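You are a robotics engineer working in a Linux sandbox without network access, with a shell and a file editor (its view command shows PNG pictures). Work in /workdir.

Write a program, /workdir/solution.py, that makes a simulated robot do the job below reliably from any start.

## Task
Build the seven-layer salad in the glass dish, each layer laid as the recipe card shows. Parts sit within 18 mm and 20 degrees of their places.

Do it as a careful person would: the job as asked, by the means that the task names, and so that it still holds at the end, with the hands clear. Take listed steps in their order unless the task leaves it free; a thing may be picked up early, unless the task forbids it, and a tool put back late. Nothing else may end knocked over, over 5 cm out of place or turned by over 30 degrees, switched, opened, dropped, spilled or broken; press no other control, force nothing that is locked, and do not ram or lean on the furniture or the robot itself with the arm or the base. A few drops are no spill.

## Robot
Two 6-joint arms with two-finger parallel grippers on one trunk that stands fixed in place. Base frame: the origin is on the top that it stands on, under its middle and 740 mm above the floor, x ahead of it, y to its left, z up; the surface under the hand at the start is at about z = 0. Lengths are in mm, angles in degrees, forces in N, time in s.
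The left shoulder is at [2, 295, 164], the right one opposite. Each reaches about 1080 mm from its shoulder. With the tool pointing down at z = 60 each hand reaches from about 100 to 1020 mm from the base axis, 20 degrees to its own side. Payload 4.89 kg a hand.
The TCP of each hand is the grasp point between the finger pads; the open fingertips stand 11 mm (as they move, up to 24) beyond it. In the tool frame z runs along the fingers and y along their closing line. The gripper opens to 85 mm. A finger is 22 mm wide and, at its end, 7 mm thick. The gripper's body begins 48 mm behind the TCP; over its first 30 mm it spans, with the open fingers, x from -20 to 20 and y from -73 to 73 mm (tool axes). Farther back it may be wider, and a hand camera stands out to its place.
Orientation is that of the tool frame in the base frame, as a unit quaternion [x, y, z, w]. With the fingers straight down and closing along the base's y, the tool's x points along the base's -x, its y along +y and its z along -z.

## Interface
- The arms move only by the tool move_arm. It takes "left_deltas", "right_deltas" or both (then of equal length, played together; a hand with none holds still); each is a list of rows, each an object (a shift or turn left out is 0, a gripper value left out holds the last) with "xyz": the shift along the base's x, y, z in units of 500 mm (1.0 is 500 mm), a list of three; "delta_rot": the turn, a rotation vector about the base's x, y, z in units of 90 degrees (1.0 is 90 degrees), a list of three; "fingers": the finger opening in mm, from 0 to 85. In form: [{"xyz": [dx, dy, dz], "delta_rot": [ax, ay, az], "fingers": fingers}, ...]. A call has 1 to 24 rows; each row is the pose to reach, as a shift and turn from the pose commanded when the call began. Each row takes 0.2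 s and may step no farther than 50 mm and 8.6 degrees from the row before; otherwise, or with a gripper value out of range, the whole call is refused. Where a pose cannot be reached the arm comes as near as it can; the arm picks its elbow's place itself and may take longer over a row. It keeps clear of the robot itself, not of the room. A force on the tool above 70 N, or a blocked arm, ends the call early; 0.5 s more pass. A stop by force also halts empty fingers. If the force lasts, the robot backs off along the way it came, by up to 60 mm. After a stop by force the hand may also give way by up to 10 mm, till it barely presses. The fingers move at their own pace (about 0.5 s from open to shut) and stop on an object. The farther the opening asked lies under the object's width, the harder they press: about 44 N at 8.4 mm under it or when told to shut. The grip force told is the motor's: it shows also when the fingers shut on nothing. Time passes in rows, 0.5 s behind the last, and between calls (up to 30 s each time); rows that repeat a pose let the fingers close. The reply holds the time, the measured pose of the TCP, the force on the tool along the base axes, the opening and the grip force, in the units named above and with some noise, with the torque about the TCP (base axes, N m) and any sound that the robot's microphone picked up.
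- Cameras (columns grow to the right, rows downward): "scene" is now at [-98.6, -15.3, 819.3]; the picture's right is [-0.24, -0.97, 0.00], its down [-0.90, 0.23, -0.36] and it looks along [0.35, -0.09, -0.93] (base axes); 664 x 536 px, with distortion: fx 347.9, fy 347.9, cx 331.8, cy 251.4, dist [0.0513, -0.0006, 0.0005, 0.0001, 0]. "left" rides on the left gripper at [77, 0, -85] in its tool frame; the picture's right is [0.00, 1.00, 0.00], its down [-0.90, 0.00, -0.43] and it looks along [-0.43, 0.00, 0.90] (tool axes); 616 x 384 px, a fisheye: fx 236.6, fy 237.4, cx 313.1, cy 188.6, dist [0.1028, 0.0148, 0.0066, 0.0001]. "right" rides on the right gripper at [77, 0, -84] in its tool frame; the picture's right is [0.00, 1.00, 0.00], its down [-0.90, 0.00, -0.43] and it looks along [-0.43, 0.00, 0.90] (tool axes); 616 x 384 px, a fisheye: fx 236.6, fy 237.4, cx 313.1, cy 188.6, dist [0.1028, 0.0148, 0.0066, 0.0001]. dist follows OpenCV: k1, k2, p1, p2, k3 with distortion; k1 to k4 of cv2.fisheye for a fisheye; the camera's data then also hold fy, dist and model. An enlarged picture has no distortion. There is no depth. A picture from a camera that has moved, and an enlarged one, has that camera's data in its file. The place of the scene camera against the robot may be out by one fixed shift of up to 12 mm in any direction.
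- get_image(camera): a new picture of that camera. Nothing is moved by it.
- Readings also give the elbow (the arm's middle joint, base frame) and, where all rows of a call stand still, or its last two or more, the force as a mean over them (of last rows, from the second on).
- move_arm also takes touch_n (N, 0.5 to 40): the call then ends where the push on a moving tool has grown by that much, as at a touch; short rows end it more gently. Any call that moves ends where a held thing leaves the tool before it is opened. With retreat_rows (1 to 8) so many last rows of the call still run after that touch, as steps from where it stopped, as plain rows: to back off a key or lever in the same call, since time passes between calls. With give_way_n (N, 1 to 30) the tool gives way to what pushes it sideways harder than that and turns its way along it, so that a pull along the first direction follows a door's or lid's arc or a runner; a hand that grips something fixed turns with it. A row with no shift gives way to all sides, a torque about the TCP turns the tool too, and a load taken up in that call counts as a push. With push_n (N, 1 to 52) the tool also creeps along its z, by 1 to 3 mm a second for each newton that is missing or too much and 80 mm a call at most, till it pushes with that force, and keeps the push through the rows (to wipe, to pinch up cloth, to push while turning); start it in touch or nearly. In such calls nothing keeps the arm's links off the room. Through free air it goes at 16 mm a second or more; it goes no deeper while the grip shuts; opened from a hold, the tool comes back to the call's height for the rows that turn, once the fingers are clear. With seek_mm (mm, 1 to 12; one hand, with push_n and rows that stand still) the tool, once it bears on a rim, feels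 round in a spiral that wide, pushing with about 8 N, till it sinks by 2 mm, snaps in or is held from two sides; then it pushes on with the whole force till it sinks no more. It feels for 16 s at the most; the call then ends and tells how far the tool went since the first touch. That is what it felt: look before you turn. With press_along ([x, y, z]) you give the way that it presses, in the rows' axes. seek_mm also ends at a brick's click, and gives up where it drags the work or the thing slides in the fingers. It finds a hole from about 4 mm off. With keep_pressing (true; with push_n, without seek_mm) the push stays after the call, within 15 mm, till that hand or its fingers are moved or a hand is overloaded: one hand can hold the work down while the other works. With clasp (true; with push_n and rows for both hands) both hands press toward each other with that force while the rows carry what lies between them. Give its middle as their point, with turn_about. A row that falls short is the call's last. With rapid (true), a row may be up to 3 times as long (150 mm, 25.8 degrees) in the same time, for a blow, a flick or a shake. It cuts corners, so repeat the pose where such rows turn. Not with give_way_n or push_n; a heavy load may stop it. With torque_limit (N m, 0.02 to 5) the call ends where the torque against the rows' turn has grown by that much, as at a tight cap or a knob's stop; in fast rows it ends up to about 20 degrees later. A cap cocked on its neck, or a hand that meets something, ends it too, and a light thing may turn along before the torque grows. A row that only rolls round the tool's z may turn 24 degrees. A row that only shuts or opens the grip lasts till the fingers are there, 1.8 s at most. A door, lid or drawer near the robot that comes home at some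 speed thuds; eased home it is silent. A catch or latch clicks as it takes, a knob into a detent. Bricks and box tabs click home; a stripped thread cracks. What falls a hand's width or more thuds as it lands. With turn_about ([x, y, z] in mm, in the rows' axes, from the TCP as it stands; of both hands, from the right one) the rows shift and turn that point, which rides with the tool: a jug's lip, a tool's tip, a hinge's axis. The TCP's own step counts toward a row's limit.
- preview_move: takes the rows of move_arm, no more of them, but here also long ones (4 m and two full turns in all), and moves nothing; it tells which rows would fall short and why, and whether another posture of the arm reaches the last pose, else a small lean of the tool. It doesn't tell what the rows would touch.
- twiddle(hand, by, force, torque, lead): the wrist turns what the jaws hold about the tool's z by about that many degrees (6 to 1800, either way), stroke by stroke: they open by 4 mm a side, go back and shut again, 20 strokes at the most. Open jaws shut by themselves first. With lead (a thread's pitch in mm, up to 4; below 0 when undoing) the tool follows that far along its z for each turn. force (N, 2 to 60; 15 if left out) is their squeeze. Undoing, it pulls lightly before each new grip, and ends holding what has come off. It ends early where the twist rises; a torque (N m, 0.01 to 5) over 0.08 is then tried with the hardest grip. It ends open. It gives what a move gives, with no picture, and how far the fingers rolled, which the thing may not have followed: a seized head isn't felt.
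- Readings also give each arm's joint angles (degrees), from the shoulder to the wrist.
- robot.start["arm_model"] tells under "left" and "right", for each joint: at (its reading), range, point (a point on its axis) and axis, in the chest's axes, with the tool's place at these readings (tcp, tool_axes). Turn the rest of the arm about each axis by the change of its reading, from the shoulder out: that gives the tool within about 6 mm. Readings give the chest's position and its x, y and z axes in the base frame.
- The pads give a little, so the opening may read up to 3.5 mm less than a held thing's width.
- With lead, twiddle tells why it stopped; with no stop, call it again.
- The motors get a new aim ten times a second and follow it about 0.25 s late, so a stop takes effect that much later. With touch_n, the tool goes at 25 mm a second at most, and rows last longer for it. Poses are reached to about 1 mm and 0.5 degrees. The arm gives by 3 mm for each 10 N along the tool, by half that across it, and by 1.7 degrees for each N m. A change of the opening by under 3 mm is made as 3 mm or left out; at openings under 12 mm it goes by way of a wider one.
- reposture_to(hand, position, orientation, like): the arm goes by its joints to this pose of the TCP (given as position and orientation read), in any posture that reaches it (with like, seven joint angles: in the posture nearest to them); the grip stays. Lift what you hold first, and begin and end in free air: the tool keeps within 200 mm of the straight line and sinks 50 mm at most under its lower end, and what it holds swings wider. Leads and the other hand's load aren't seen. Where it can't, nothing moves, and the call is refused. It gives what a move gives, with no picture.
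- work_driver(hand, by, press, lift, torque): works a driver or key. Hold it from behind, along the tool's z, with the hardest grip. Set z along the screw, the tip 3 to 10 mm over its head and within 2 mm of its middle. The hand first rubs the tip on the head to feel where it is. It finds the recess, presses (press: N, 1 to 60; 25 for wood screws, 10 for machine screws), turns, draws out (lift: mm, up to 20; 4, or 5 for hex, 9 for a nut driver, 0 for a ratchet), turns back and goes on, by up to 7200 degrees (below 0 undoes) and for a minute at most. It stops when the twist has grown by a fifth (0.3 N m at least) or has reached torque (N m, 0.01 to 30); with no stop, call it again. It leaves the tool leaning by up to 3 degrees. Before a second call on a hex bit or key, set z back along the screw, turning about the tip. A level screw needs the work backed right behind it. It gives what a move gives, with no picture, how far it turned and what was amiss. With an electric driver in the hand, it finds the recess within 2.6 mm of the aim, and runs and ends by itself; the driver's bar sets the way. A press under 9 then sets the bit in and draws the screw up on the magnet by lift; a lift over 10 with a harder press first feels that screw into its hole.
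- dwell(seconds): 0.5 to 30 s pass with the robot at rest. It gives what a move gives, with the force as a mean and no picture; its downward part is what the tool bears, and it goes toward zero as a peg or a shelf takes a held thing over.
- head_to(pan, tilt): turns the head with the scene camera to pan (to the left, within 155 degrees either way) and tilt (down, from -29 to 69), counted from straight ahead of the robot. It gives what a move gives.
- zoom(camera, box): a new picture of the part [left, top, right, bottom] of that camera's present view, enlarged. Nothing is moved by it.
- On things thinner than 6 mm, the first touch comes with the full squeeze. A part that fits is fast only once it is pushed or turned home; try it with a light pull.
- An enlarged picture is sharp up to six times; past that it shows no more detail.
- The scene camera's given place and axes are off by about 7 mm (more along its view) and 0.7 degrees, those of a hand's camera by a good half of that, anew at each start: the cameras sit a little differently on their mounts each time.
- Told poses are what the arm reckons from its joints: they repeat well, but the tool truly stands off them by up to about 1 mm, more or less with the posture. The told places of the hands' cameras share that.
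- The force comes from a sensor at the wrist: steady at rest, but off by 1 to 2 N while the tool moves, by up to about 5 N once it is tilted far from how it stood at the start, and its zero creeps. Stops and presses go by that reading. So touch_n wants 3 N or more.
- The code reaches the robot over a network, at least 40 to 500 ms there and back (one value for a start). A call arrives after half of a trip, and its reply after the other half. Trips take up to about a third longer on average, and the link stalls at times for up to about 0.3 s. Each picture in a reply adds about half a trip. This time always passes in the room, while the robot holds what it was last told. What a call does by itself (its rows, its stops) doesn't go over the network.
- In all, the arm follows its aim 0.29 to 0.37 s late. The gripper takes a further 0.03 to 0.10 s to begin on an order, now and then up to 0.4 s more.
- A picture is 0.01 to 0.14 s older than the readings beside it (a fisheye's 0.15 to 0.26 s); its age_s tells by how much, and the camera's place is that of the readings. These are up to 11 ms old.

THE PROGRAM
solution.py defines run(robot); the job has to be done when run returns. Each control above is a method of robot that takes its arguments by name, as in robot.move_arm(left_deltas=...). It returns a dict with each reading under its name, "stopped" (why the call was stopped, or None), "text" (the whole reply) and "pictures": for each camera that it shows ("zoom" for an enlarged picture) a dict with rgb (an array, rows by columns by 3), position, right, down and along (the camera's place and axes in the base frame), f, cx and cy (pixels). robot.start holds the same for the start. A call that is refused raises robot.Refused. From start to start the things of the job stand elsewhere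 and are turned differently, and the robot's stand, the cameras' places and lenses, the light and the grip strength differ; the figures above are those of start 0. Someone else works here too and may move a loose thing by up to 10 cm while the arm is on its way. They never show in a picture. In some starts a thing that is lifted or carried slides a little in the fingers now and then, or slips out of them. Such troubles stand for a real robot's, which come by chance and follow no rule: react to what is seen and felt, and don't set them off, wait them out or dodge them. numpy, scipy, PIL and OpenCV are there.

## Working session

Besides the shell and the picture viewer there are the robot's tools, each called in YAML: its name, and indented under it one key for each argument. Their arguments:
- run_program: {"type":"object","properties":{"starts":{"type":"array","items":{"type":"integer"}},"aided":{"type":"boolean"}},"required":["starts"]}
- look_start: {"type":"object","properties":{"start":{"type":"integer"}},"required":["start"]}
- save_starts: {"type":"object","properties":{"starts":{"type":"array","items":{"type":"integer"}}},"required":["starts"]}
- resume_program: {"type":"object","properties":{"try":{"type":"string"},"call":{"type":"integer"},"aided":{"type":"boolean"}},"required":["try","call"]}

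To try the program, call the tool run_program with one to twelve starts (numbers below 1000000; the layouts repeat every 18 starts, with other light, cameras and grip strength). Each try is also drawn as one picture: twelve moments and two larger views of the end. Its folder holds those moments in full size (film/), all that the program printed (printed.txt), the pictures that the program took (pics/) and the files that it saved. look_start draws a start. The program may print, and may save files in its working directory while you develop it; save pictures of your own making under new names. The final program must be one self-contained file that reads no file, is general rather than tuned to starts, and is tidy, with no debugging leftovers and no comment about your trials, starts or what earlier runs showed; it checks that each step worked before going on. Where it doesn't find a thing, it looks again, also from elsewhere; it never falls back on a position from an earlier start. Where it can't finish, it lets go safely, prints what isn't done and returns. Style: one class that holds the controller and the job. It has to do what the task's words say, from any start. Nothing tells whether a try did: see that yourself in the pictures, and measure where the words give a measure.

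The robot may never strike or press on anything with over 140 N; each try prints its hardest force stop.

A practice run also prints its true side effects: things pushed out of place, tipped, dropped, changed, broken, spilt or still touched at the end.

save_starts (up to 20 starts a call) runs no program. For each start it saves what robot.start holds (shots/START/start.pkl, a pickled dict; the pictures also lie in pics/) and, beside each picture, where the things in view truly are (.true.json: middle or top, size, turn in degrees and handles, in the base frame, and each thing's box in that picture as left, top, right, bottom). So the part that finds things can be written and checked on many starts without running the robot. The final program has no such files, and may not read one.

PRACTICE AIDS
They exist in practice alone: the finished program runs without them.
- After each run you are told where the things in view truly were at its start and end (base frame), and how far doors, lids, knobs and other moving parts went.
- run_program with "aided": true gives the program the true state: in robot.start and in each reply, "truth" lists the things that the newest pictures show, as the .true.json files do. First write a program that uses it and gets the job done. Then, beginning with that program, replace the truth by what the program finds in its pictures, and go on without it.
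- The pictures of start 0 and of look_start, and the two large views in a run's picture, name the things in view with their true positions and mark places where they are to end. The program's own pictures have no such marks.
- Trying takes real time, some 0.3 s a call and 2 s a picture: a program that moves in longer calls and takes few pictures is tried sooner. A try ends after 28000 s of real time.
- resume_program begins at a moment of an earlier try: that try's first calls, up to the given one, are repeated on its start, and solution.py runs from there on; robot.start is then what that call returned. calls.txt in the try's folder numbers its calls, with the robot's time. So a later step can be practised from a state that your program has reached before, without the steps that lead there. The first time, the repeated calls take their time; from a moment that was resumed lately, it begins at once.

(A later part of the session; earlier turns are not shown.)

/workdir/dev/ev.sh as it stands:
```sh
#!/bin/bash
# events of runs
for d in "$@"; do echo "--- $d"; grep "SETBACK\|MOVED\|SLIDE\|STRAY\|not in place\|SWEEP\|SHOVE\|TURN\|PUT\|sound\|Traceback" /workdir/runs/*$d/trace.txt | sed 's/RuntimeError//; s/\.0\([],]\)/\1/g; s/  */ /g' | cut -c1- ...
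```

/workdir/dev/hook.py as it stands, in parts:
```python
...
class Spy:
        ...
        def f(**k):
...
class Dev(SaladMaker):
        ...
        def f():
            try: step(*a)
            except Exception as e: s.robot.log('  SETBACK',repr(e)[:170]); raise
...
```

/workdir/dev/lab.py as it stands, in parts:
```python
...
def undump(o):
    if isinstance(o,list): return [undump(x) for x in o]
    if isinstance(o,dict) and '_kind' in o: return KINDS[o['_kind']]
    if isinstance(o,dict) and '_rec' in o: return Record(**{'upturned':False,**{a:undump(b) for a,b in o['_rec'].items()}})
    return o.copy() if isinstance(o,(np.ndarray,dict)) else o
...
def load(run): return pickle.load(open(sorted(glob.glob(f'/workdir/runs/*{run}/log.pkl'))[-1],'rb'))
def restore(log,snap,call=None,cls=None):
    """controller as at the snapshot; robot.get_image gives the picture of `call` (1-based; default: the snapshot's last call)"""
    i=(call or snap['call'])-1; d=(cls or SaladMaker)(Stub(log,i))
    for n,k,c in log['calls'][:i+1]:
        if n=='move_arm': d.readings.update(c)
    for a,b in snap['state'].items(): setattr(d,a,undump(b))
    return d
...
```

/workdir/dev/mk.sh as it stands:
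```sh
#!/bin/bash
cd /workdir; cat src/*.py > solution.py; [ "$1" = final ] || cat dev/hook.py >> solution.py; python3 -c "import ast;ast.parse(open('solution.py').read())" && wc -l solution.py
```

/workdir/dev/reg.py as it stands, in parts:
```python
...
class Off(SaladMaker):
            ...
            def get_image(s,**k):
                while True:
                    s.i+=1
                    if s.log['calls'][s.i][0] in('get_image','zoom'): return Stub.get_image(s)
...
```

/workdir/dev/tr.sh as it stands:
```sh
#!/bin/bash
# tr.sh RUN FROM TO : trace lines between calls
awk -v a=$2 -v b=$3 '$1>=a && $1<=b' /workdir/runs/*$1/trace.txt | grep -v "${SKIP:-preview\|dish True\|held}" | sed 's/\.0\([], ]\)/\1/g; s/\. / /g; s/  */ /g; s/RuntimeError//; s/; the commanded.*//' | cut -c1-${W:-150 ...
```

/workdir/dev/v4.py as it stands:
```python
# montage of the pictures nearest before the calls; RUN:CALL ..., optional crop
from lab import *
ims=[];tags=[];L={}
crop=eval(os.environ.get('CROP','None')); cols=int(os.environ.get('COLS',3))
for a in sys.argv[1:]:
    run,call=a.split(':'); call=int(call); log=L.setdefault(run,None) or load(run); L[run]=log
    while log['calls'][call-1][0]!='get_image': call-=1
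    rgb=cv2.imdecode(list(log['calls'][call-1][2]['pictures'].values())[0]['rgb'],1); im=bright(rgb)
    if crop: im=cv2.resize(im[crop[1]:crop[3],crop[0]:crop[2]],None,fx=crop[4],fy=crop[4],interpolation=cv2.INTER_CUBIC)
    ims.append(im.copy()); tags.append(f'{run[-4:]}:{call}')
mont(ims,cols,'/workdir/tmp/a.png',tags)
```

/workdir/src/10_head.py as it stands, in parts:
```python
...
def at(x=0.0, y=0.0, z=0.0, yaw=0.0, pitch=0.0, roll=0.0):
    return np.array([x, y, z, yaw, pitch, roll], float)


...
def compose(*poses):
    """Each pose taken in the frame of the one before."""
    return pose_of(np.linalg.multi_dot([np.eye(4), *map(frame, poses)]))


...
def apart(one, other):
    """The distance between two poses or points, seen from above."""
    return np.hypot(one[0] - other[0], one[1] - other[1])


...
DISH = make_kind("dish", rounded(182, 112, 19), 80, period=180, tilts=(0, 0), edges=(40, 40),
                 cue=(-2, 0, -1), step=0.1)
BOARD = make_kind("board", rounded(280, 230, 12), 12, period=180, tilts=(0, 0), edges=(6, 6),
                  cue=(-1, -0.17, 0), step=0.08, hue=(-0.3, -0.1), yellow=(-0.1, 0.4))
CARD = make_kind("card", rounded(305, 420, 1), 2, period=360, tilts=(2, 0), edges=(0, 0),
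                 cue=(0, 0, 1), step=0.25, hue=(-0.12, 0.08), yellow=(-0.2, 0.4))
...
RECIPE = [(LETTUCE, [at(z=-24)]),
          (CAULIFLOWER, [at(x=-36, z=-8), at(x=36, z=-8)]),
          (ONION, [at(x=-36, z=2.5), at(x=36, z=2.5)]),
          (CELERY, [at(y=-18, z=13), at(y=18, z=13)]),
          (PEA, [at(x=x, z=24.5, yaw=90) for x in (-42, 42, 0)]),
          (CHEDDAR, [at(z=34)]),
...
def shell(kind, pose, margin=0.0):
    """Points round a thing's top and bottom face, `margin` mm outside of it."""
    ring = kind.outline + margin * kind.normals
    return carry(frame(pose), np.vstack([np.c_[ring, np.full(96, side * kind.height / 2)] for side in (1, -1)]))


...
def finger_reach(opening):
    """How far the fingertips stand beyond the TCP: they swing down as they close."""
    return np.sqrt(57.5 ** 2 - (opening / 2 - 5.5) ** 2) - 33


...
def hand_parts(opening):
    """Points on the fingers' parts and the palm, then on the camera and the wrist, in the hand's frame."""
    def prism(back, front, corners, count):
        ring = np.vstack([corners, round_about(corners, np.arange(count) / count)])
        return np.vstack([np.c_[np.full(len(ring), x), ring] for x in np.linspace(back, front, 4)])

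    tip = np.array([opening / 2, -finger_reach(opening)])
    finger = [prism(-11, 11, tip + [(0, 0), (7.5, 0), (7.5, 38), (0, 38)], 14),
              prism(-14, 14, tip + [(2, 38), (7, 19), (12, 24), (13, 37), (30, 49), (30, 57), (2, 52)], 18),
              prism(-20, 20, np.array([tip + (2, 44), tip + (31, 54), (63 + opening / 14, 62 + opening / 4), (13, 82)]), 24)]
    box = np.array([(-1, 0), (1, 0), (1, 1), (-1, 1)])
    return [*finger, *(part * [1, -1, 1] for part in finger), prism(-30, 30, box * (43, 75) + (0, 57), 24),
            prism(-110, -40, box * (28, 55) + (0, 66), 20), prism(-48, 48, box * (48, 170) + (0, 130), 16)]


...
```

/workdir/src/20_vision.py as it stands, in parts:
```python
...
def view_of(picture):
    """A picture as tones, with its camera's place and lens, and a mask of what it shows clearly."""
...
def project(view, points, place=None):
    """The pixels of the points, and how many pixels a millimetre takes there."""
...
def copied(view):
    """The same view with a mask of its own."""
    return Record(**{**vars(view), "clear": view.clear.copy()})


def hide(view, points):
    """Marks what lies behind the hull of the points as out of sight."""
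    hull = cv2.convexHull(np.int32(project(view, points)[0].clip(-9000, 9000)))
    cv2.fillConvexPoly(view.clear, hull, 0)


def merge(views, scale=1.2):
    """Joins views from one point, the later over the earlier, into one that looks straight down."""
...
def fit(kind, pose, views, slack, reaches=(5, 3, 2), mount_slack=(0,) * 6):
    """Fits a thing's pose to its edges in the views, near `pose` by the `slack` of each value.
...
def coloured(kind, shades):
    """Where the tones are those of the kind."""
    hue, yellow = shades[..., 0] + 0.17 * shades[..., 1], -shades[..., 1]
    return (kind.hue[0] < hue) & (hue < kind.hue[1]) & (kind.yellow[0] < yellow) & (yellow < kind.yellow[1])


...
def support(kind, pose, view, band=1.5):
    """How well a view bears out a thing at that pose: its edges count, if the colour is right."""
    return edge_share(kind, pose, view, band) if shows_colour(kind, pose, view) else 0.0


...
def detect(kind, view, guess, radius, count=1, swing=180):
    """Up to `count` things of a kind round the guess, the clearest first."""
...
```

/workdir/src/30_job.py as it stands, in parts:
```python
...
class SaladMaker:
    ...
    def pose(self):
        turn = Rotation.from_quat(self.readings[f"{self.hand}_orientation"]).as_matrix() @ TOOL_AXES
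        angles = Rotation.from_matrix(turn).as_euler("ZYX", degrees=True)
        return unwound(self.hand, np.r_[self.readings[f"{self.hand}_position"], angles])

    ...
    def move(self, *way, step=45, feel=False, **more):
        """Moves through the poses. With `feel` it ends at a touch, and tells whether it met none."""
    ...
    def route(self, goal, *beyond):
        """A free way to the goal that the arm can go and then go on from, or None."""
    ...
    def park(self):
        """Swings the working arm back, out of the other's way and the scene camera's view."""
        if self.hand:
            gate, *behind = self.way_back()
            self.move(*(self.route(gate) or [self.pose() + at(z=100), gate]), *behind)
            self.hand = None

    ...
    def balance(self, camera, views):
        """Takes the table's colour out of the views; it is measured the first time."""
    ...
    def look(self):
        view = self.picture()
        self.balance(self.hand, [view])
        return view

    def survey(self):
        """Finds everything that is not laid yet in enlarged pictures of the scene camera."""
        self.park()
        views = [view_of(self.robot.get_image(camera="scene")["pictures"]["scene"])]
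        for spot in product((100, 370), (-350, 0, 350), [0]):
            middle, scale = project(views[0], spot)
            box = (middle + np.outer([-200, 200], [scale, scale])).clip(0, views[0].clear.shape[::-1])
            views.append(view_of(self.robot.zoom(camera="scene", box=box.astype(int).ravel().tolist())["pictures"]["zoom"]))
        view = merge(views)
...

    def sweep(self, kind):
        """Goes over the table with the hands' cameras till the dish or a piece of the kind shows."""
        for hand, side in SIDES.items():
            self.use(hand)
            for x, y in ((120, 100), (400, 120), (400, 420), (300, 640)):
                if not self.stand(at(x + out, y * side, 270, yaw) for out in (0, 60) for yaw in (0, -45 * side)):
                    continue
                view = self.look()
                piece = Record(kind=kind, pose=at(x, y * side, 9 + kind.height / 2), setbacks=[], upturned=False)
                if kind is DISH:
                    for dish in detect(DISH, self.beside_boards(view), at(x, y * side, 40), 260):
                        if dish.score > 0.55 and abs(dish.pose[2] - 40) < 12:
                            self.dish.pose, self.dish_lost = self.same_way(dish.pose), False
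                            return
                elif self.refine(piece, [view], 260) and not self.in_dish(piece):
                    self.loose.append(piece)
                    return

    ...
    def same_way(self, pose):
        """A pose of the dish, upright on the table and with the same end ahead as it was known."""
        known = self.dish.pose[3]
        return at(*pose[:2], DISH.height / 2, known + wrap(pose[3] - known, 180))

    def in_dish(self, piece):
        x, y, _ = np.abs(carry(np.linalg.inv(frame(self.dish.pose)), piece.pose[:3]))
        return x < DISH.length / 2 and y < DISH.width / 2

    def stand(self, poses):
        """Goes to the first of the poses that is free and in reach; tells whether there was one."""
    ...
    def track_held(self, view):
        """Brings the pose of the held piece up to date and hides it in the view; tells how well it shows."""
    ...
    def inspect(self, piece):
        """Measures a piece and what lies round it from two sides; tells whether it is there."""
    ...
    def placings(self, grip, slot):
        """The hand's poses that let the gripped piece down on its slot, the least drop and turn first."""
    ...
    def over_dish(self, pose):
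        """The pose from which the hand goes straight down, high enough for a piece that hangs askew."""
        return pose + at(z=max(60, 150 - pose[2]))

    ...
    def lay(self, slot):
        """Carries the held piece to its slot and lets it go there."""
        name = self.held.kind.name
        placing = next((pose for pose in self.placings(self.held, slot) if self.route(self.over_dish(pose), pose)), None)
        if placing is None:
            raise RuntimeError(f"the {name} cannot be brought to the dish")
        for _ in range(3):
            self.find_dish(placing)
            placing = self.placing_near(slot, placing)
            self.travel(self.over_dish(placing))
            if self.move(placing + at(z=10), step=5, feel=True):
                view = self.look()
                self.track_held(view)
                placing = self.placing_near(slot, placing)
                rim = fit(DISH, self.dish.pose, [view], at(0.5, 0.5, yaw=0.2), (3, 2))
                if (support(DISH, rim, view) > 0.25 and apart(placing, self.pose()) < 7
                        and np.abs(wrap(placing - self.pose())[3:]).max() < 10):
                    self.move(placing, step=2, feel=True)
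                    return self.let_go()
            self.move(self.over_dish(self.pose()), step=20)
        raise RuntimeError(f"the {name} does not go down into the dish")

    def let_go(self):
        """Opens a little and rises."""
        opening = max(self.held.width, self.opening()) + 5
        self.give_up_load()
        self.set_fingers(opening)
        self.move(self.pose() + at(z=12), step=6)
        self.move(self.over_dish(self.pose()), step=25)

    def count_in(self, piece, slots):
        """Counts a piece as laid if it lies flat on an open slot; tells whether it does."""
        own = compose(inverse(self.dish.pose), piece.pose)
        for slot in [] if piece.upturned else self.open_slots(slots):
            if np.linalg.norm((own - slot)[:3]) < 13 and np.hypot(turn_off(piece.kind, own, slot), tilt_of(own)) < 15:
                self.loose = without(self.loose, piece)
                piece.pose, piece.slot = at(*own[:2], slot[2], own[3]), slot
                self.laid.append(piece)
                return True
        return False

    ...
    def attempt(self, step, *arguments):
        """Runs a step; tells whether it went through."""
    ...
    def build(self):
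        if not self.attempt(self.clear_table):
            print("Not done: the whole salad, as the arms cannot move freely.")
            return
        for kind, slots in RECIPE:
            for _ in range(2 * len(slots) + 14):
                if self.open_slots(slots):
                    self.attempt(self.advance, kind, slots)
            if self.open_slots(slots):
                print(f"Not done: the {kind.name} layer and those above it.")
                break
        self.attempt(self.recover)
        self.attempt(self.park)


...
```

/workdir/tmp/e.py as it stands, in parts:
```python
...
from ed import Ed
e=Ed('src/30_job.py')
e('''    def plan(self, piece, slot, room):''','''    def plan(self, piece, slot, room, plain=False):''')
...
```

View /workdir/tmp/a.png

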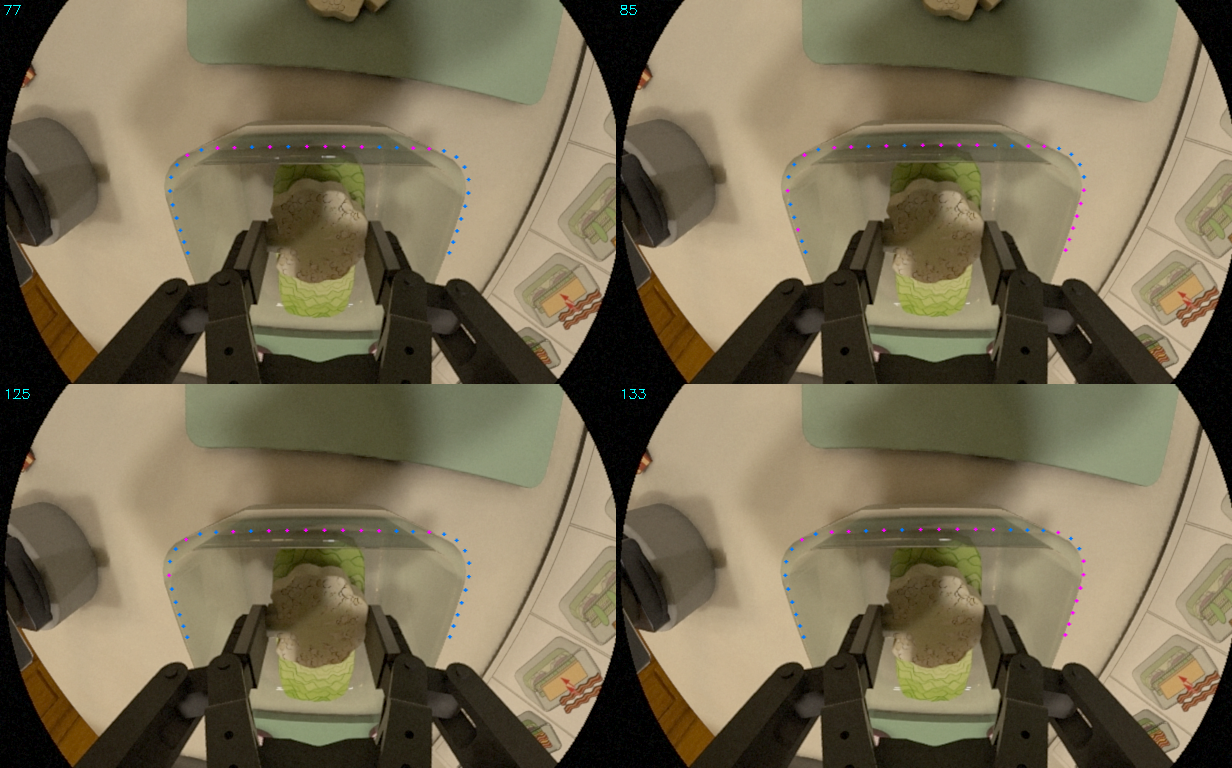

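```bash
cd /workdir/dev; cat > e_rim2.py <<'E'
from lab import *
from multiprocessing import Pool
def one(f):
    log=pickle.load(open(f,'rb')); out=[]; rng=np.random.default_rng(0)
    for sn in log['snaps']:
        if sn['tag']!='held': continue
        d=restore(log,sn)
        if d.pose()[2]>135 or apart(d.pose(),d.dish.pose)>90: continue
        if log['calls'][sn['call']-1][0]!='get_image': continue
        v=d.look(); d.track_held(v); row=[]
        for k in range(4):
            a=rng.uniform(0,6.28); r=rng.uniform(25,90)*(k>0); p=d.dish.pose+at(r*np.cos(a),r*np.sin(a))
            rim=fit(DISH,p,[v],at(.5,.5,yaw=.2),(3,2)); rim2=fit(DISH,p,[v],at(1.5,1.5,1.5,yaw=.5),(3,2))
            row.append([support(DISH,rim,v),support(DISH,rim,v,2.5),support(DISH,rim2,v,2.5)])
        out.append((f[-22:-8],sn['call'],d.held.kind.name,row))
    return out
if __name__=='__main__':
    R=sum(Pool(4).map(one,sorted(glob.glob('/workdir/runs/028*/log.pkl')+glob.glob('/workdir/runs/024*/log.pkl'))),[])
    A=np.array([r[3] for r in R]); print(A.shape); np.set_printoptions(precision=2)
    for j in range(3):
        print('true',np.percentile(A[:,0,j],[0,1,3,10,50]),'moved',np.percentile(A[:,1:,j],[50,80,90,95,99]))
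    for r in sorted(R,key=lambda r:r[3][0][0])[:14]: print(r[:3],np.array(r[3][0]))
E
nproc; time python3 e_rim2.py
```

```text
2
(315, 4, 3)
true [0.16 0.22 0.4  0.46 0.77] moved [0.08 0.15 0.2  0.26 0.46]
true [0.3  0.36 0.44 0.51 0.83] moved [0.12 0.22 0.28 0.35 0.53]
true [0.39 0.43 0.45 0.51 0.84] moved [0.12 0.23 0.31 0.38 0.58]
('/028_start1058', 125, 'cauliflower') [0.16 0.3  0.43]
('/028_start1058', 93, 'cauliflower') [0.17 0.31 0.4 ]
('/028_start1058', 77, 'cauliflower') [0.17 0.34 0.51]
('/028_start1058', 85, 'cauliflower') [0.21 0.35 0.41]
('/028_start1058', 133, 'cauliflower') [0.26 0.42 0.51]
('/024_start1046', 167, 'onion') [0.34 0.44 0.48]
('/024_start1054', 77, 'cauliflower') [0.37 0.39 0.39]
('/028_start1067', 77, 'cauliflower') [0.38 0.46 0.46]
('/024_start1052', 77, 'cauliflower') [0.39 0.42 0.43]
('/028_start1058', 242, 'onion') [0.39 0.59 0.59]
('/028_start1055', 133, 'cauliflower') [0.4  0.44 0.44]
('/028_start1062', 77, 'cauliflower') [0.4  0.48 0.49]
('/028_start1062', 108, 'cauliflower') [0.41 0.45 0.45]
('/024_start1046', 77, 'cauliflower') [0.41 0.48 0.5 ]
real	0m31.131s
user	0m58.646s
sys	0m0.924s
```

```bash
cd /workdir; cp -r src tmp/src_028; python3 - <<'E'
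import re
def sub(f,a,b):
    s=open(f).read(); assert s.count(a)==1,(a,s.count(a)); open(f,'w').write(s.replace(a,b))
J='src/30_job.py'
sub(J,'''                rim = fit(DISH, self.dish.pose, [view], at(0.5, 0.5, yaw=0.2), (3, 2))
                if (support(DISH, rim, view) > 0.25 and apart''','''                rim = fit(DISH, self.dish.pose, [view], at(1.5, 1.5, 1.5, 0.5), (3, 2))
                if (support(DISH, rim, view, 2.5) > 0.3 and apart''')
sub(J,'''        self.attempt(self.recover)
        self.attempt(self.park)
''','''        if not self.attempt(self.recover) and self.held:
            self.attempt(self.lower_and_let_go)
        self.attempt(self.park)
''')
sub(J,'''    def count_in(self, piece, slots):''','''    def lower_and_let_go(self):
        """The last resort: goes straight down till the held piece touches something, and leaves it there."""
        self.move(self.pose() * (1, 1, 0, 1, 1, 1), step=5, feel=True)
        self.let_go()

    def count_in(self, piece, slots):''')
E
awk 'length>120 {print FILENAME": "FNR": "length": "$0}' src/*.py; python3 -m pyflakes --version; python3 -m pycodestyle --version
```

```text
src/10_head.py: 263: 125:               prism(-20, 20, np.array([tip + (2, 44), tip + (31, 54), (63 + opening / 14, 62 + opening / 4), (13, 82)]), 24)]
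src/20_vision.py: 147: 123:     return len(shades) >= 20 and coloured(kind, np.median(shades[shades[:, 2] <= np.percentile(shades[:, 2], 65)], axis=0))
src/30_job.py: 176: 124:             views.append(view_of(self.robot.zoom(camera="scene", box=box.astype(int).ravel().tolist())["pictures"]["zoom"]))
src/30_job.py: 280: 121:             if self.stand(compose(aim + at(yaw=turn), at(x=15, z=rise)) for rise in (120, 170) for turn in (0, 20, -20)):
src/30_job.py: 543: 124:         if not (self.move(compose(grip.taken, at(z=12)), step=5, feel=True) and self.move(grip.taken, step=2.5, feel=True)):
src/30_job.py: 630: 121:         placing = next((pose for pose in self.placings(self.held, slot) if self.route(self.over_dish(pose), pose)), None)
python3.13: No module named pyflakes
python3.13: No module named pycodestyle
```

```bash
cd /workdir; python3 - <<'E'
def sub(f,a,b):
    s=open(f).read(); assert s.count(a)==1,(a,s.count(a)); open(f,'w').write(s.replace(a,b))
H,V,J='src/10_head.py','src/20_vision.py','src/30_job.py'
sub(H,'''    tip = np.array([opening / 2, -finger_reach(opening)])
''','''    tip, knuckle = np.array([opening / 2, -finger_reach(opening)]), (63 + opening / 14, 62 + opening / 4)
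''')
sub(H,'''tip + (31, 54), (63 + opening / 14, 62 + opening / 4), (13, 82)]), 24)]''','''tip + (31, 54), knuckle, (13, 82)]), 24)]''')
sub(V,'''    return len(shades) >= 20 and coloured(kind, np.median(shades[shades[:, 2] <= np.percentile(shades[:, 2], 65)], axis=0))
''','''    if len(shades) < 20:
        return False
    return coloured(kind, np.median(shades[shades[:, 2] <= np.percentile(shades[:, 2], 65)], axis=0))
''')
s=open(J).read()
a=s.index('    def survey(self):'); b=s.index('    def sweep(self, kind):')
s=s[:a]+'''    def overview(self):
        """The table from above, joined from enlarged pictures of the scene camera."""
        self.park()
        views = [view_of(self.robot.get_image(camera="scene")["pictures"]["scene"])]
        for spot in product((100, 370), (-350, 0, 350), [0]):
            middle, scale = project(views[0], spot)
            corners = (middle + np.outer([-200, 200], [scale, scale])).clip(0, views[0].clear.shape[::-1])
            reply = self.robot.zoom(camera="scene", box=corners.astype(int).ravel().tolist())
            views.append(view_of(reply["pictures"]["zoom"]))
        view = merge(views)
        self.balance("scene", [view])
        return view

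    def pick_out(self, kind, view, guess, radius, count=1, swing=180):
        """Finds things in an overview and hides them there; they are taken to lie as high as the guess."""
        things, eye = detect(kind, view, guess, radius, count, swing), view.place[:3, 3]
        for thing in things:
            hide(view, shell(kind, thing.pose, 3))
            thing.pose[:3] += (thing.pose[:3] - eye) * (guess[2] - thing.pose[2]) / (thing.pose[2] - eye[2])
            thing.pose += self.scene_shift
        return things

    def survey(self):
        """Finds the card, the boards, the dish and the pieces that are not laid yet."""
        view = self.overview()
        self.card, = self.pick_out(CARD, view, at(560, 0, 133, pitch=-60), 250, swing=25) or [self.card]
        beside_boards = copied(view)
        self.boards = self.pick_out(BOARD, beside_boards, at(250, 0, 6), 560, count=2)
        for dish in self.pick_out(DISH, beside_boards, at(280, 0, 40), 320):
            self.dish.pose, self.dish_lost = self.same_way(dish.pose), False
            hide(view, shell(DISH, self.dish.pose - self.scene_shift, -6))
        strays = [piece for piece in self.loose if self.in_dish(piece)]
        known, self.loose = self.loose, list(strays)
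        for kind, slots in RECIPE:
            count = len(slots) - sum(piece.kind is kind for piece in self.laid + strays)
            for piece in self.pick_out(kind, view, at(250, 0, 9 + kind.height / 2), 640, count) if count > 0 else []:
                same = [old for old in known if old.kind is kind and apart(old.pose, piece.pose) < 30]
                piece.setbacks, piece.upturned = same[0].setbacks if same else [], False
                self.loose.append(piece)

'''+s[b:]
open(J,'w').write(s)
sub(J,'''            if self.stand(compose(aim + at(yaw=turn), at(x=15, z=rise)) for rise in (120, 170) for turn in (0, 20, -20)):
''','''            choices = product((120, 170), (0, 20, -20))
            if self.stand(compose(aim + at(yaw=turn), at(x=15, z=rise)) for rise, turn in choices):
''')
sub(J,'''        if not (self.move(compose(grip.taken, at(z=12)), step=5, feel=True) and self.move(grip.taken, step=2.5, feel=True)):
''','''        near = compose(grip.taken, at(z=12))
        if not (self.move(near, step=5, feel=True) and self.move(grip.taken, step=2.5, feel=True)):
''')
sub(J,'''        name = self.held.kind.name
        placing = next((pose for pose in self.placings(self.held, slot) if self.route(self.over_dish(pose), pose)), None)
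''','''        name, placings = self.held.kind.name, self.placings(self.held, slot)
        placing = next((pose for pose in placings if self.route(self.over_dish(pose), pose)), None)
''')
E
awk 'length>120 {print FILENAME": "FNR": "length": "$0}' src/*.py; cd dev; cat reg.py | head -70
```

```text
# reg.py inspect|review|survey|held RUNGLOB... : replays logged pictures through the present code, prints outliers
from lab import *
from multiprocessing import Pool
class Off(SaladMaker):
    def next_view(s):
        r=s.robot
        while True:
            r.i+=1; n,_,c=r.log['calls'][r.i]
            if n=='move_arm': s.readings.update(c)
            if n=='get_image': r.truth=c.get('truth') or []; return s.look()
    def look_at(s,*a,**k): return s.next_view()
    def stand(s,p): return False
    def park(s): pass
def error(d,kind,pose):
    T=[t for t in d.robot.truth if t['name']==NAMES[kind.name]]
    if not T: return None
    t=min(T,key=lambda t:np.linalg.norm(pose[:3]-t['centre']))
    return apart(pose,t['centre']),abs(pose[2]-t['centre'][2]),abs(wrap(pose[3]-t['yaw']-(90 if kind is PEA else 0),(180 if kind is PEA else kind.period) or 1e-6)),abs(tilt_of(pose)-min(t['tilt'],180-t['tilt']))
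def one(a):
    mode,f=a; log=pickle.load(open(f,'rb')); out=[]; run=f.split('/')[-2]; run=run[:4]+run[-4:]
    if mode=='survey':
        class R(Stub):
            def get_image(s,**k):
                while True:
                    s.i+=1
                    if s.log['calls'][s.i][0] in('get_image','zoom'): return Stub.get_image(s)
            zoom=get_image
        d=Off(R(log,-1)); d.survey(); d.robot.truth=[t for n,k,c in log['calls'][:d.robot.i+1] for t in c.get('truth') or []]
        e=error(d,DISH,d.dish.pose); t=[t for t in d.robot.truth if t['name']=='glass dish'][0]; sh=at(*(np.array(t['centre'])-d.dish.pose[:3])[:2])
        for k,S in RECIPE:
            P=[p for p in d.loose if p.kind is k]
            out+=[(run,0,k.name,error(d,k,p.pose+sh)) for p in P]+[(run,0,k.name,None)]*(len(S)-len(P))
        return out
    for sn in log['snaps']:
        if sn['tag']!=mode: continue
        d=restore(log,sn,cls=Off)
        if mode=='inspect':
            p=undump(sn['piece']); p=min(d.loose,key=lambda q:apart(q.pose,p.pose))
            try: r=d.inspect(p)
            except RuntimeError: r=False
            out.append((run,sn['call'],'UP!'*int(getattr(p,'upturned',0))+p.kind.name,error(d,p.kind,p.pose) if r else None))
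        if mode=='dish':
            v=d.look(); d.dish.pose=log.setdefault('chain',d.dish.pose)
            if d.held: d.track_held(v)
            r=d.track_dish(v); log['chain']=d.dish.pose; out.append((run,sn['call'],'dish',error(d,DISH,d.dish.pose) if r else None))
        if mode=='review':
            p=d.unchecked=min(d.loose,key=lambda q:apart(q.pose,d.unchecked.pose)+99*(q.kind is not d.unchecked.kind))
            if apart(p.pose,d.dish.pose)>=170: continue
            S=[S for k,S in RECIPE if k is p.kind][0]
            for q in d.laid: q.slot=next(s for k,S_ in RECIPE for s in S_ if k is q.kind and np.allclose(s,q.slot))
            layer=[q for q in d.laid if q.kind is p.kind]+[p]
            try: d.review(p,S)
            except (RuntimeError,IndexError): out.append((run,sn['call'],'dish',None)); continue
            for q in layer:
                laid=any(q is x for x in d.laid); out.append((run,sn['call'],'UP!'*int(getattr(q,'upturned',0))+q.kind.name,error(d,q.kind,compose(d.dish.pose,q.pose)) if laid else None))
    return out
if __name__=='__main__':
    mode=sys.argv[1]; F=[f for f in sorted(sum((glob.glob(f'/workdir/runs/{g}*/log.pkl') for g in sys.argv[2:]),[])) if '020_start1034' not in f]; t0=time.time()
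    R=sum(Pool(2).map(one,[(mode,f) for f in F],1),[]); lim={'survey':(25,99,15,99),'inspect':(2.6,2.6,4,5),'review':(4,4,5,99),'dish':(2.5,9,2,9)}[mode]
    print('MISS',*[f'{r[0]}:{r[1]}{r[2][:3]}' for r in R if r[3] is None])
    print('OFF',*[f'{r[0]}:{r[1]}{r[2][:3]}{np.round(r[3]).astype(int).tolist()}'.replace(' ','') for r in R if r[3] and np.any(np.array(r[3])>lim)])
    print('UPTURNED',*[f'{r[0]}:{r[1]}' for r in R if r[2][:3]=='UP!'])
    A=np.array([r[3] for r in R if r[3]]); print(len(R),'median',np.median(A,0).round(2).tolist(),'p95',np.percentile(A,95,0).round(2).tolist(),f'{time.time()-t0:.0f}s')
```

```bash
cd /workdir/dev; python3 reg.py survey 028; python3 rs.py 024_start1048 212; cat ../tmp/s.py 2>/dev/null | head
```

```text
MISS
OFF
UPTURNED
156 median [3.96, 3.0, 0.43, 1.77] p95 [10.35, 9.0, 1.86, 5.74] 55s
1428 solution.py
resume at call 212 inspect
def test(d,robot):
    for p in d.loose: p.setbacks=[]
    Dev.clear_table=lambda s:None; d.build()
```

resume_program:
  try: "024_start1048"
  call: 212
  aided: true

```text
start 1048: the program ran to its end; ended at 1047 s after 424 calls; force stops 0; side effects: none; picture: runs/029_start1048/film.png
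truly, at the start (base frame, mm): glass dish middle [174.0, -84.0, 40.0], turned 1.0 degrees; iceberg slab middle [355.0, 306.0, 21.0], turned 147.0 degrees; cauliflower slice middle [313.0, 80.0, 18.0], turned 156.0 degrees; cauliflower slice middle [198.0, 82.0, 18.0], turned -52.0 degrees; onion slice middle [373.0, -252.0, 17.0], turned -122.0 degrees; onion slice middle [247.0, -214.0, 13.0], turned -18.0 degrees; celery stick middle [253.0, 235.0, 18.0], turned -81.0 degrees; celery stick middle [200.0, 220.0, 18.0], turned -79.0 degrees; pea pod middle [191.0, -349.0, 18.0], turned -97.0 degrees; pea pod middle [218.0, -429.0, 18.0], turned 20.0 degrees; pea pod middle [238.0, -504.0, 18.0], turned 63.0 degrees; cheddar slice middle [352.0, -377.0, 16.0], turned -118.0 degrees; bacon rasher middle [269.0, -410.0, 16.0], turned -90.0 degrees; bacon rasher middle [76.0, 209.0, 4.0], turned 110.0 degrees; recipe card middle [537.0, -70.0, 133.0], turned -86.0 degrees; prep board middle [252.0, 187.0, 6.0], turned -80.0 degrees
truly, at the end (base frame, mm): glass dish middle [174.0, -84.0, 40.0], turned 1.0 degrees; iceberg slab middle [174.0, -84.0, 16.0], turned -179.0 degrees; cauliflower slice middle [139.0, -85.0, 32.0], turned -1.0 degrees; onion slice middle [138.0, -85.0, 42.0], turned 23.0 degrees; celery stick middle [174.0, -65.0, 53.0], turned -179.0 degrees; celery stick middle [174.0, -101.0, 53.0], turned 1.0 degrees; pea pod middle [132.0, -85.0, 64.0], turned 1.0 degrees; pea pod middle [216.0, -82.0, 64.0], turned 1.0 degrees; pea pod middle [174.0, -84.0, 64.0], turned 1.0 degrees; cheddar slice middle [174.0, -84.0, 74.0], turned -179.0 degrees; bacon rasher middle [174.0, -65.0, 82.0], turned -179.0 degrees; bacon rasher middle [174.0, -101.0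, 82.0], turned -179.0 degrees
Setback: the celery slipped out.
```

```bash
cd /workdir/dev; ./ev.sh 029_start1048; W=170 ./tr.sh 029_start1048 0 130; python3 fin.py '029*'
```

```text
--- 029_start1048
 6 341 inspect True UPTURNED at [211.9 -67.8 71.3 3.4 -16. 0. ] ERR [ 0.9 1.2 -0.7] yaw 0.4 tilt 16/163
 6 341 not in place [37.9 15. 2.2] ERR [ 0.9 1.2 -0.7] yaw 0.4 tilt 16/163
 15 355 TURN OVER
 20 377 MOVED celery stick [200, 220, 18] -79.0 0 -> [400, 249, 281] 150.0 89 tcp [ 400.1 -150.3 279.5] -> [388.5 231.7 280.7]
 27 390 MOVED celery stick [401, 248, 280] 150.0 89 -> [441, 318, 281] 150.0 89 tcp [438.2 247.4 279.9] -> [478.4 318. 280.4]
 29 399 MOVED celery stick [441, 318, 280] 150.0 89 -> [450, 333, 262] 151.0 1 tcp [478.3 317.8 280.3] -> [478.3 317.1 280.5]
 34 406 PUT DOWN [454. 370. 26.4 0. 0. 0. ]
 62 456 SLIDE celery stick [ -1. 0. -21.7] -> [ 9. -49.3 -146.6] tilt 177 w 12.8 tcp [162.8 38.1 164.3]
 64 458 SETBACK ('the celery slipped out')
 101 515 not in place [ -1.4 -18.5 0.4] ERR [ 0.3 -1.1 0. ] yaw 0.6 tilt 0/175
 101 515 STRAY at [ 173.3 -102.1 53. 1.6 0. -0. ] ERR [ 0.3 -1.1 0. ] yaw 0.6 tilt 0/175
 107 521 inspect True UPTURNED at [ 173. -101.5 53. 1.2 0. -0. ] ERR [-0. -0.5 0. ] yaw 0.2 tilt 0/175
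 107 521 not in place [ -1.7 -18. 0. ] ERR [-0. -0.5 0. ] yaw 0.2 tilt 0/175
 116 535 TURN OVER
 120 553 MOVED celery stick [400, 150, 258] 0.0 176 -> [400, -249, 280] 29.0 94 tcp [400.1 149.9 279.7] -> [ 389. -230.9 280.6]
 127 567 MOVED celery stick [400, -250, 279] 29.0 94 -> [441, -320, 280] 30.0 95 tcp [ 378.8 -281.9 279.6] -> [ 419.7 -352.2 280.4]
 129 576 MOVED celery stick [441, -320, 280] 30.0 95 -> [449, -335, 263] 30.0 4 tcp [ 419.7 -351.5 280.3] -> [ 419. -351.6 280.2]
 134 583 PUT DOWN [ 266. -250. 38.4 0. 0. 0. ]
 285 821 MOVED pea pod [238, -504, 17] 63.0 0 -> [214, -467, 17] 63.0 0 tcp [ 239.7 -499.3 49.2] -> [ 216.2 -461.8 49.2]
 287 823 SHOVE True pea pod [ 237.6 -503.9 17.5 152.8] by [-24.4 37.8 0. 0. ] ERR [-0.8 0.9 -0.5] yaw -0.2 tilt 0/0
 0 0 == celery right [211.7 -69.5 84.8 3.1 -6.3 0 ]
 6 341 inspect True UPTURNED at [211.9 -67.8 71.3 3.4 -16 0 ] ERR [ 0.9 1.2 -0.7] yaw 0.4 tilt 16/163
 6 341 not in place [37.9 15 2.2] ERR [ 0.9 1.2 -0.7] yaw 0.4 tilt 16/163
 7 341 plan4 [ 206 -68.1 91.9 -176.6 16 0 ] hold [ 0 0 -21.4 180 0 -0 ] open 41 0.0s
 12 352 fingers 14.0-> 20.4 14.4 [1.5, -0.4, 1.3] z 91.9
 15 355 TURN OVER
 20 377 MOVED celery stick [200, 220, 18] -79 0 -> [400, 249, 281] 150 89 tcp [ 400.1 -150.3 279.5] -> [388.5 231.7 280.7]
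 25 384 fingers 14.0-> 20 14.3 [-0.6, -0.3, -1.9] z 279.7
 26 386 fingers 40.5-> 40.8 0.1 [-2.7, 1.4, -1.6] z 279.5
 27 390 MOVED celery stick [401, 248, 280] 150 89 -> [441, 318, 281] 150 89 tcp [438.2 247.4 279.9] -> [478.4 318 280.4]
 29 399 MOVED celery stick [441, 318, 280] 150 89 -> [450, 333, 262] 151 1 tcp [478.3 317.8 280.3] -> [478.3 317.1 280.5]
 34 406 PUT DOWN [454 370 26.4 0 0 0 ]
 39 417 fingers 25.5-> 25.2 0.1 [0.5, -0.3, 0.3] z 26.8
 45 432 == celery right [200.1 218.9 18 -79.1 0 -0 ]
 51 438 inspect True at [199.9 220.7 18 -79.2 0 -0 ] ERR [-0.1 0.7 0 ] yaw -0.2 tilt 0/0
 52 438 plan4 [199.9 220.7 39.4 100.8 0 0 ] hold [ 0 -0 -21.4 180 0 0 ] open 41 0.1s
 57 449 fingers 14.0-> 19.2 14.3 [0.4, -0.3, 0.5] z 39.4
 62 456 SLIDE celery stick [ -1 0 -21.7] -> [ 9 -49.3 -146.6] tilt 177 w 12.8 tcp [162.8 38.1 164.3]
 64 458 SETBACK ('the celery slipped out')
 71 473 == celery left [162.7 38.3 6 -31.2 0 0 ]
 77 480 inspect True at [179.9 83.3 18 -41.2 0 -0 ] ERR [ 0.9 -2.7 0 ] yaw -0.2 tilt 0/175
 78 480 plan4 [179.9 83.3 39.4 -41.2 0 0 ] hold [ -0 -0 -21.4 0 0 0 ] open 40 0.1s
 83 490 fingers 14.0-> 20.4 14.1 [0.2, -0.7, 0.5] z 39.4
 96 509 fingers 25.5-> 25.2 0.1 [0.2, -0.6, 0.1] z 74.9
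 101 515 not in place [ -1.4 -18.5 0.4] ERR [ 0.3 -1.1 0 ] yaw 0.6 tilt 0/175
 101 515 STRAY at [ 173.3 -102.1 53 1.6 0 -0 ] ERR [ 0.3 -1.1 0 ] yaw 0.6 tilt 0/175
 101 515 == celery left [ 173.3 -102.1 53 1.6 0 -0 ]
 107 521 inspect True UPTURNED at [ 173 -101.5 53 1.2 0 -0 ] ERR [-0 -0.5 0 ] yaw 0.2 tilt 0/175
 107 521 not in place [ -1.7 -18 0 ] ERR [-0 -0.5 0 ] yaw 0.2 tilt 0/175
 108 521 plan4 [ 173 -101.5 74.4 1.2 0 0 ] hold [ -0 0 -21.4 0 0 0 ] open 26 0.0s
 113 532 fingers 14.0-> 20.4 14.7 [0.1, -0.3, 0] z 74.2
 116 535 TURN OVER
 120 553 MOVED celery stick [400, 150, 258] 0 176 -> [400, -249, 280] 29 94 tcp [400.1 149.9 279.7] -> [ 389 -230.9 280.6]
 125 561 fingers 14.0-> 20 14.8 [-8.1, 1.1, -4.4] z 279.4
 126 563 fingers 40.5-> 41.2 0.1 [1.6, -0.6, -3.6] z 279.6
 127 567 MOVED celery stick [400, -250, 279] 29 94 -> [441, -320, 280] 30 95 tcp [ 378.8 -281.9 279.6] -> [ 419.7 -352.2 280.4]
 129 576 MOVED celery stick [441, -320, 280] 30 95 -> [449, -335, 263] 30 4 tcp [ 419.7 -351.5 280.3] -> [ 419 -351.6 280.2]
029_start1048 424
```

```bash
cd /workdir/dev; cat > e_gr.py <<'E'
from lab import *
import lab
from multiprocessing import Pool
from reg import Off
def one(f):
    log=pickle.load(open(f,'rb')); out=[]
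    for sn in log['snaps']:
        if sn['tag']!='inspect' or sn['piece']['_rec']['kind']['_kind']!='celery': continue
        d=restore(log,sn,cls=Off); p=undump(sn['piece']); p=min(d.loose,key=lambda q:apart(q.pose,p.pose))
        G=[]; g0=lab.groove
        def g(pose,view): G.append(round(float(g0(pose,view)),2)); return G[-1]
        lab.groove=g
        try: r=d.inspect(p)
        except RuntimeError: r=False
        lab.groove=g0
        T=[t for t in d.robot.truth if t['name']=='celery stick']
        if r and T: out.append((f[-22:-8],sn['call'],min(T,key=lambda t:apart(t['centre'],p.pose))['tilt'],G[-2:]))
    return out
if __name__=='__main__':
    R=sum(Pool(2).map(one,sorted(glob.glob('/workdir/runs/02[0-9]*/log.pkl'))),[])
    R.sort(key=lambda r:-np.mean(r[3])); print(len(R))
    for r in R[:14]: print(r)
    print([r for r in R if r[2]>90])
E
python3 e_gr.py; CROP="(158,40,458,260,2)" COLS=2 python3 v4.py 029_start1048:74 029_start1048:77 029_start1048:104 029_start1048:51
```

```text
112
('/020_start1035', 275, 179, [0.31, 0.55])
('/020_start1035', 337, 179, [0.36, 0.48])
('/020_start1035', 269, 179, [0.3, 0.52])
('/020_start1035', 290, 179, [0.39, 0.34])
('/020_start1035', 284, 179, [0.38, 0.33])
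('/020_start1035', 321, 179, [0.39, 0.32])
('/024_start1048', 282, 175, [0.28, 0.4])
('/020_start1035', 315, 179, [0.38, 0.3])
('/020_start1035', 352, 179, [0.38, 0.3])
('/020_start1035', 259, 179, [0.3, 0.37])
('/020_start1035', 346, 179, [0.36, 0.31])
('/029_start1048', 101, 175, [0.26, 0.41])
('/020_start1035', 220, 179, [0.33, 0.32])
('/020_start1035', 331, 179, [0.19, 0.46])
[('/020_start1035', 275, 179, [0.31, 0.55]), ('/020_start1035', 337, 179, [0.36, 0.48]), ('/020_start1035', 269, 179, [0.3, 0.52]), ('/020_start1035', 290, 179, [0.39, 0.34]), ('/020_start1035', 284, 179, [0.38, 0.33]), ('/020_start1035', 321, 179, [0.39, 0.32]), ('/024_start1048', 282, 175, [0.28, 0.4]), ('/020_start1035', 315, 179, [0.38, 0.3]), ('/020_start1035', 352, 179, [0.38, 0.3]), ('/020_start1035', 259, 179, [0.3, 0.37]), ('/020_start1035', 346, 179, [0.36, 0.31]), ('/029_start1048', 101, 175, [0.26, 0.41]), ('/020_start1035', 220, 179, [0.33, 0.32]), ('/020_start1035', 331, 179, [0.19, 0.46]), ('/020_start1035', 306, 179, [0.3, 0.34]), ('/025_start1048', 0, 163, [0.28, 0.33]), ('/029_start1048', 0, 163, [0.29, 0.32]), ('/024_start1048', 212, 163, [0.27, 0.29]), ('/024_start1048', 242, 175, [0.23, 0.31]), ('/029_start1048', 71, 175, [-0.01, 0.3])]
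```

View /workdir/tmp/a.png

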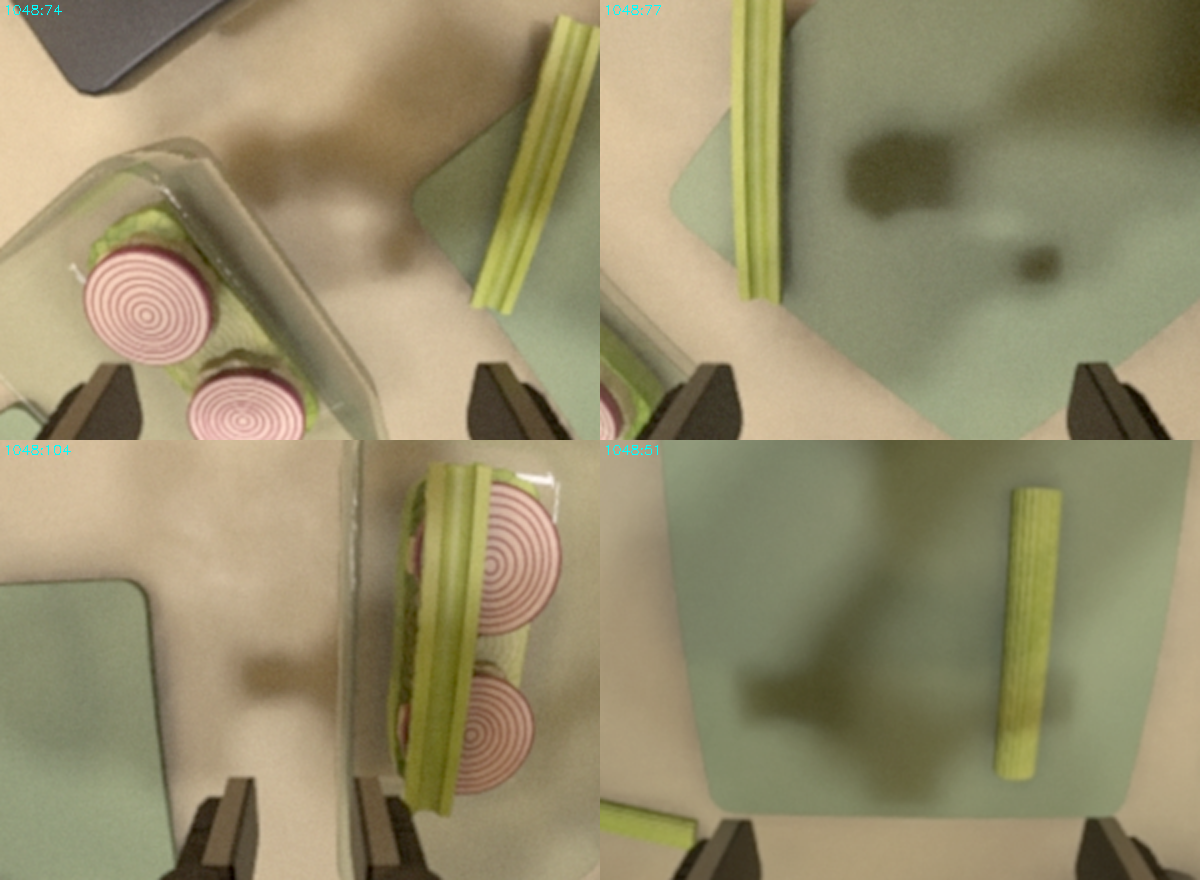

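```bash
cd /workdir/dev; sed -i 's/^    R.sort.*/    R.sort(key=lambda r:-max(r[3])); print([r for r in R if r[2]<90][:10]); print(min(max(r[3]) for r in R if r[2]>90))/; /for r in R\[:14\]/d; /print(\[r for r in R if r\[2\]>90\])/d' e_gr.py; python3 e_gr.py
```

```text
[('/020_start1034', 249, 0, [0.54, -0.01]), ('/020_start1034', 265, 0, [0.36, 0.04]), ('/020_start1034', 239, 0, [0.32, 0.0]), ('/020_start1034', 339, 0, [0.27, 0.08]), ('/020_start1034', 281, 0, [0.26, -0.12]), ('/020_start1034', 355, 0, [0.26, -0.11]), ('/020_start1034', 233, 0, [0.24, -0.12]), ('/024_start1061', 207, 0, [0.07, -0.04]), ('/020_start1043', 230, 0, [0.04, -0.03]), ('/024_start1046', 174, 0, [0.04, -0.02])]
0.29
```

```bash
cd /workdir/dev; ./ev.sh 020_start1034 | head -12; CROP="(108,20,508,280,1.5)" COLS=2 python3 v4.py 020_start1034:242 020_start1034:245 020_start1034:252 020_start1034:255
```

```text
--- 020_start1034
 195 314 SLIDE celery stick [ 0.1 0.3 -21.5] -> [ 1.1 0.4 -25.6] tilt 15 w 18.7 tcp [246.2 -9.6 94.6]
 211 335 SETBACK ('the celery does not go down into the dish')
 212 337 SLIDE celery stick [ 0.8 0.4 -25. ] -> [ 74.2 35.1 -115.1] tilt 0 w 15.2 tcp [282.6 135.9 127.8]
 214 339 SETBACK ('the celery slipped out')
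 217 342 not in place [19.2 37. 1.4] ERR [ 2.4 -0.5 23.9] yaw 1.6 tilt 36/0
 217 342 STRAY at [266.4 56.5 35.9 21.6 14.6 -33. ] ERR [ 2.4 -0.5 23.9] yaw 1.6 tilt 36/0
 239 380 not in place [16.3 36.5 1.8] ERR [-0.6 -1.7 6.6] yaw 1.5 tilt 5/0
 239 380 SHOVE False celery [263.4 55.3 18.6 21.5] by [0. 0. 0. 0.] ERR [-0.6 -1.7 6.6] yaw 1.5 tilt 5/0
 239 380 SETBACK ('the right hand has no free grip on the celery')
 245 391 not in place [16.8 35.9 2.4] ERR [ 0. -2.1 8.5] yaw 2.0 tilt 8/0
 245 391 SETBACK ('the right hand has no free grip on the celery')
```

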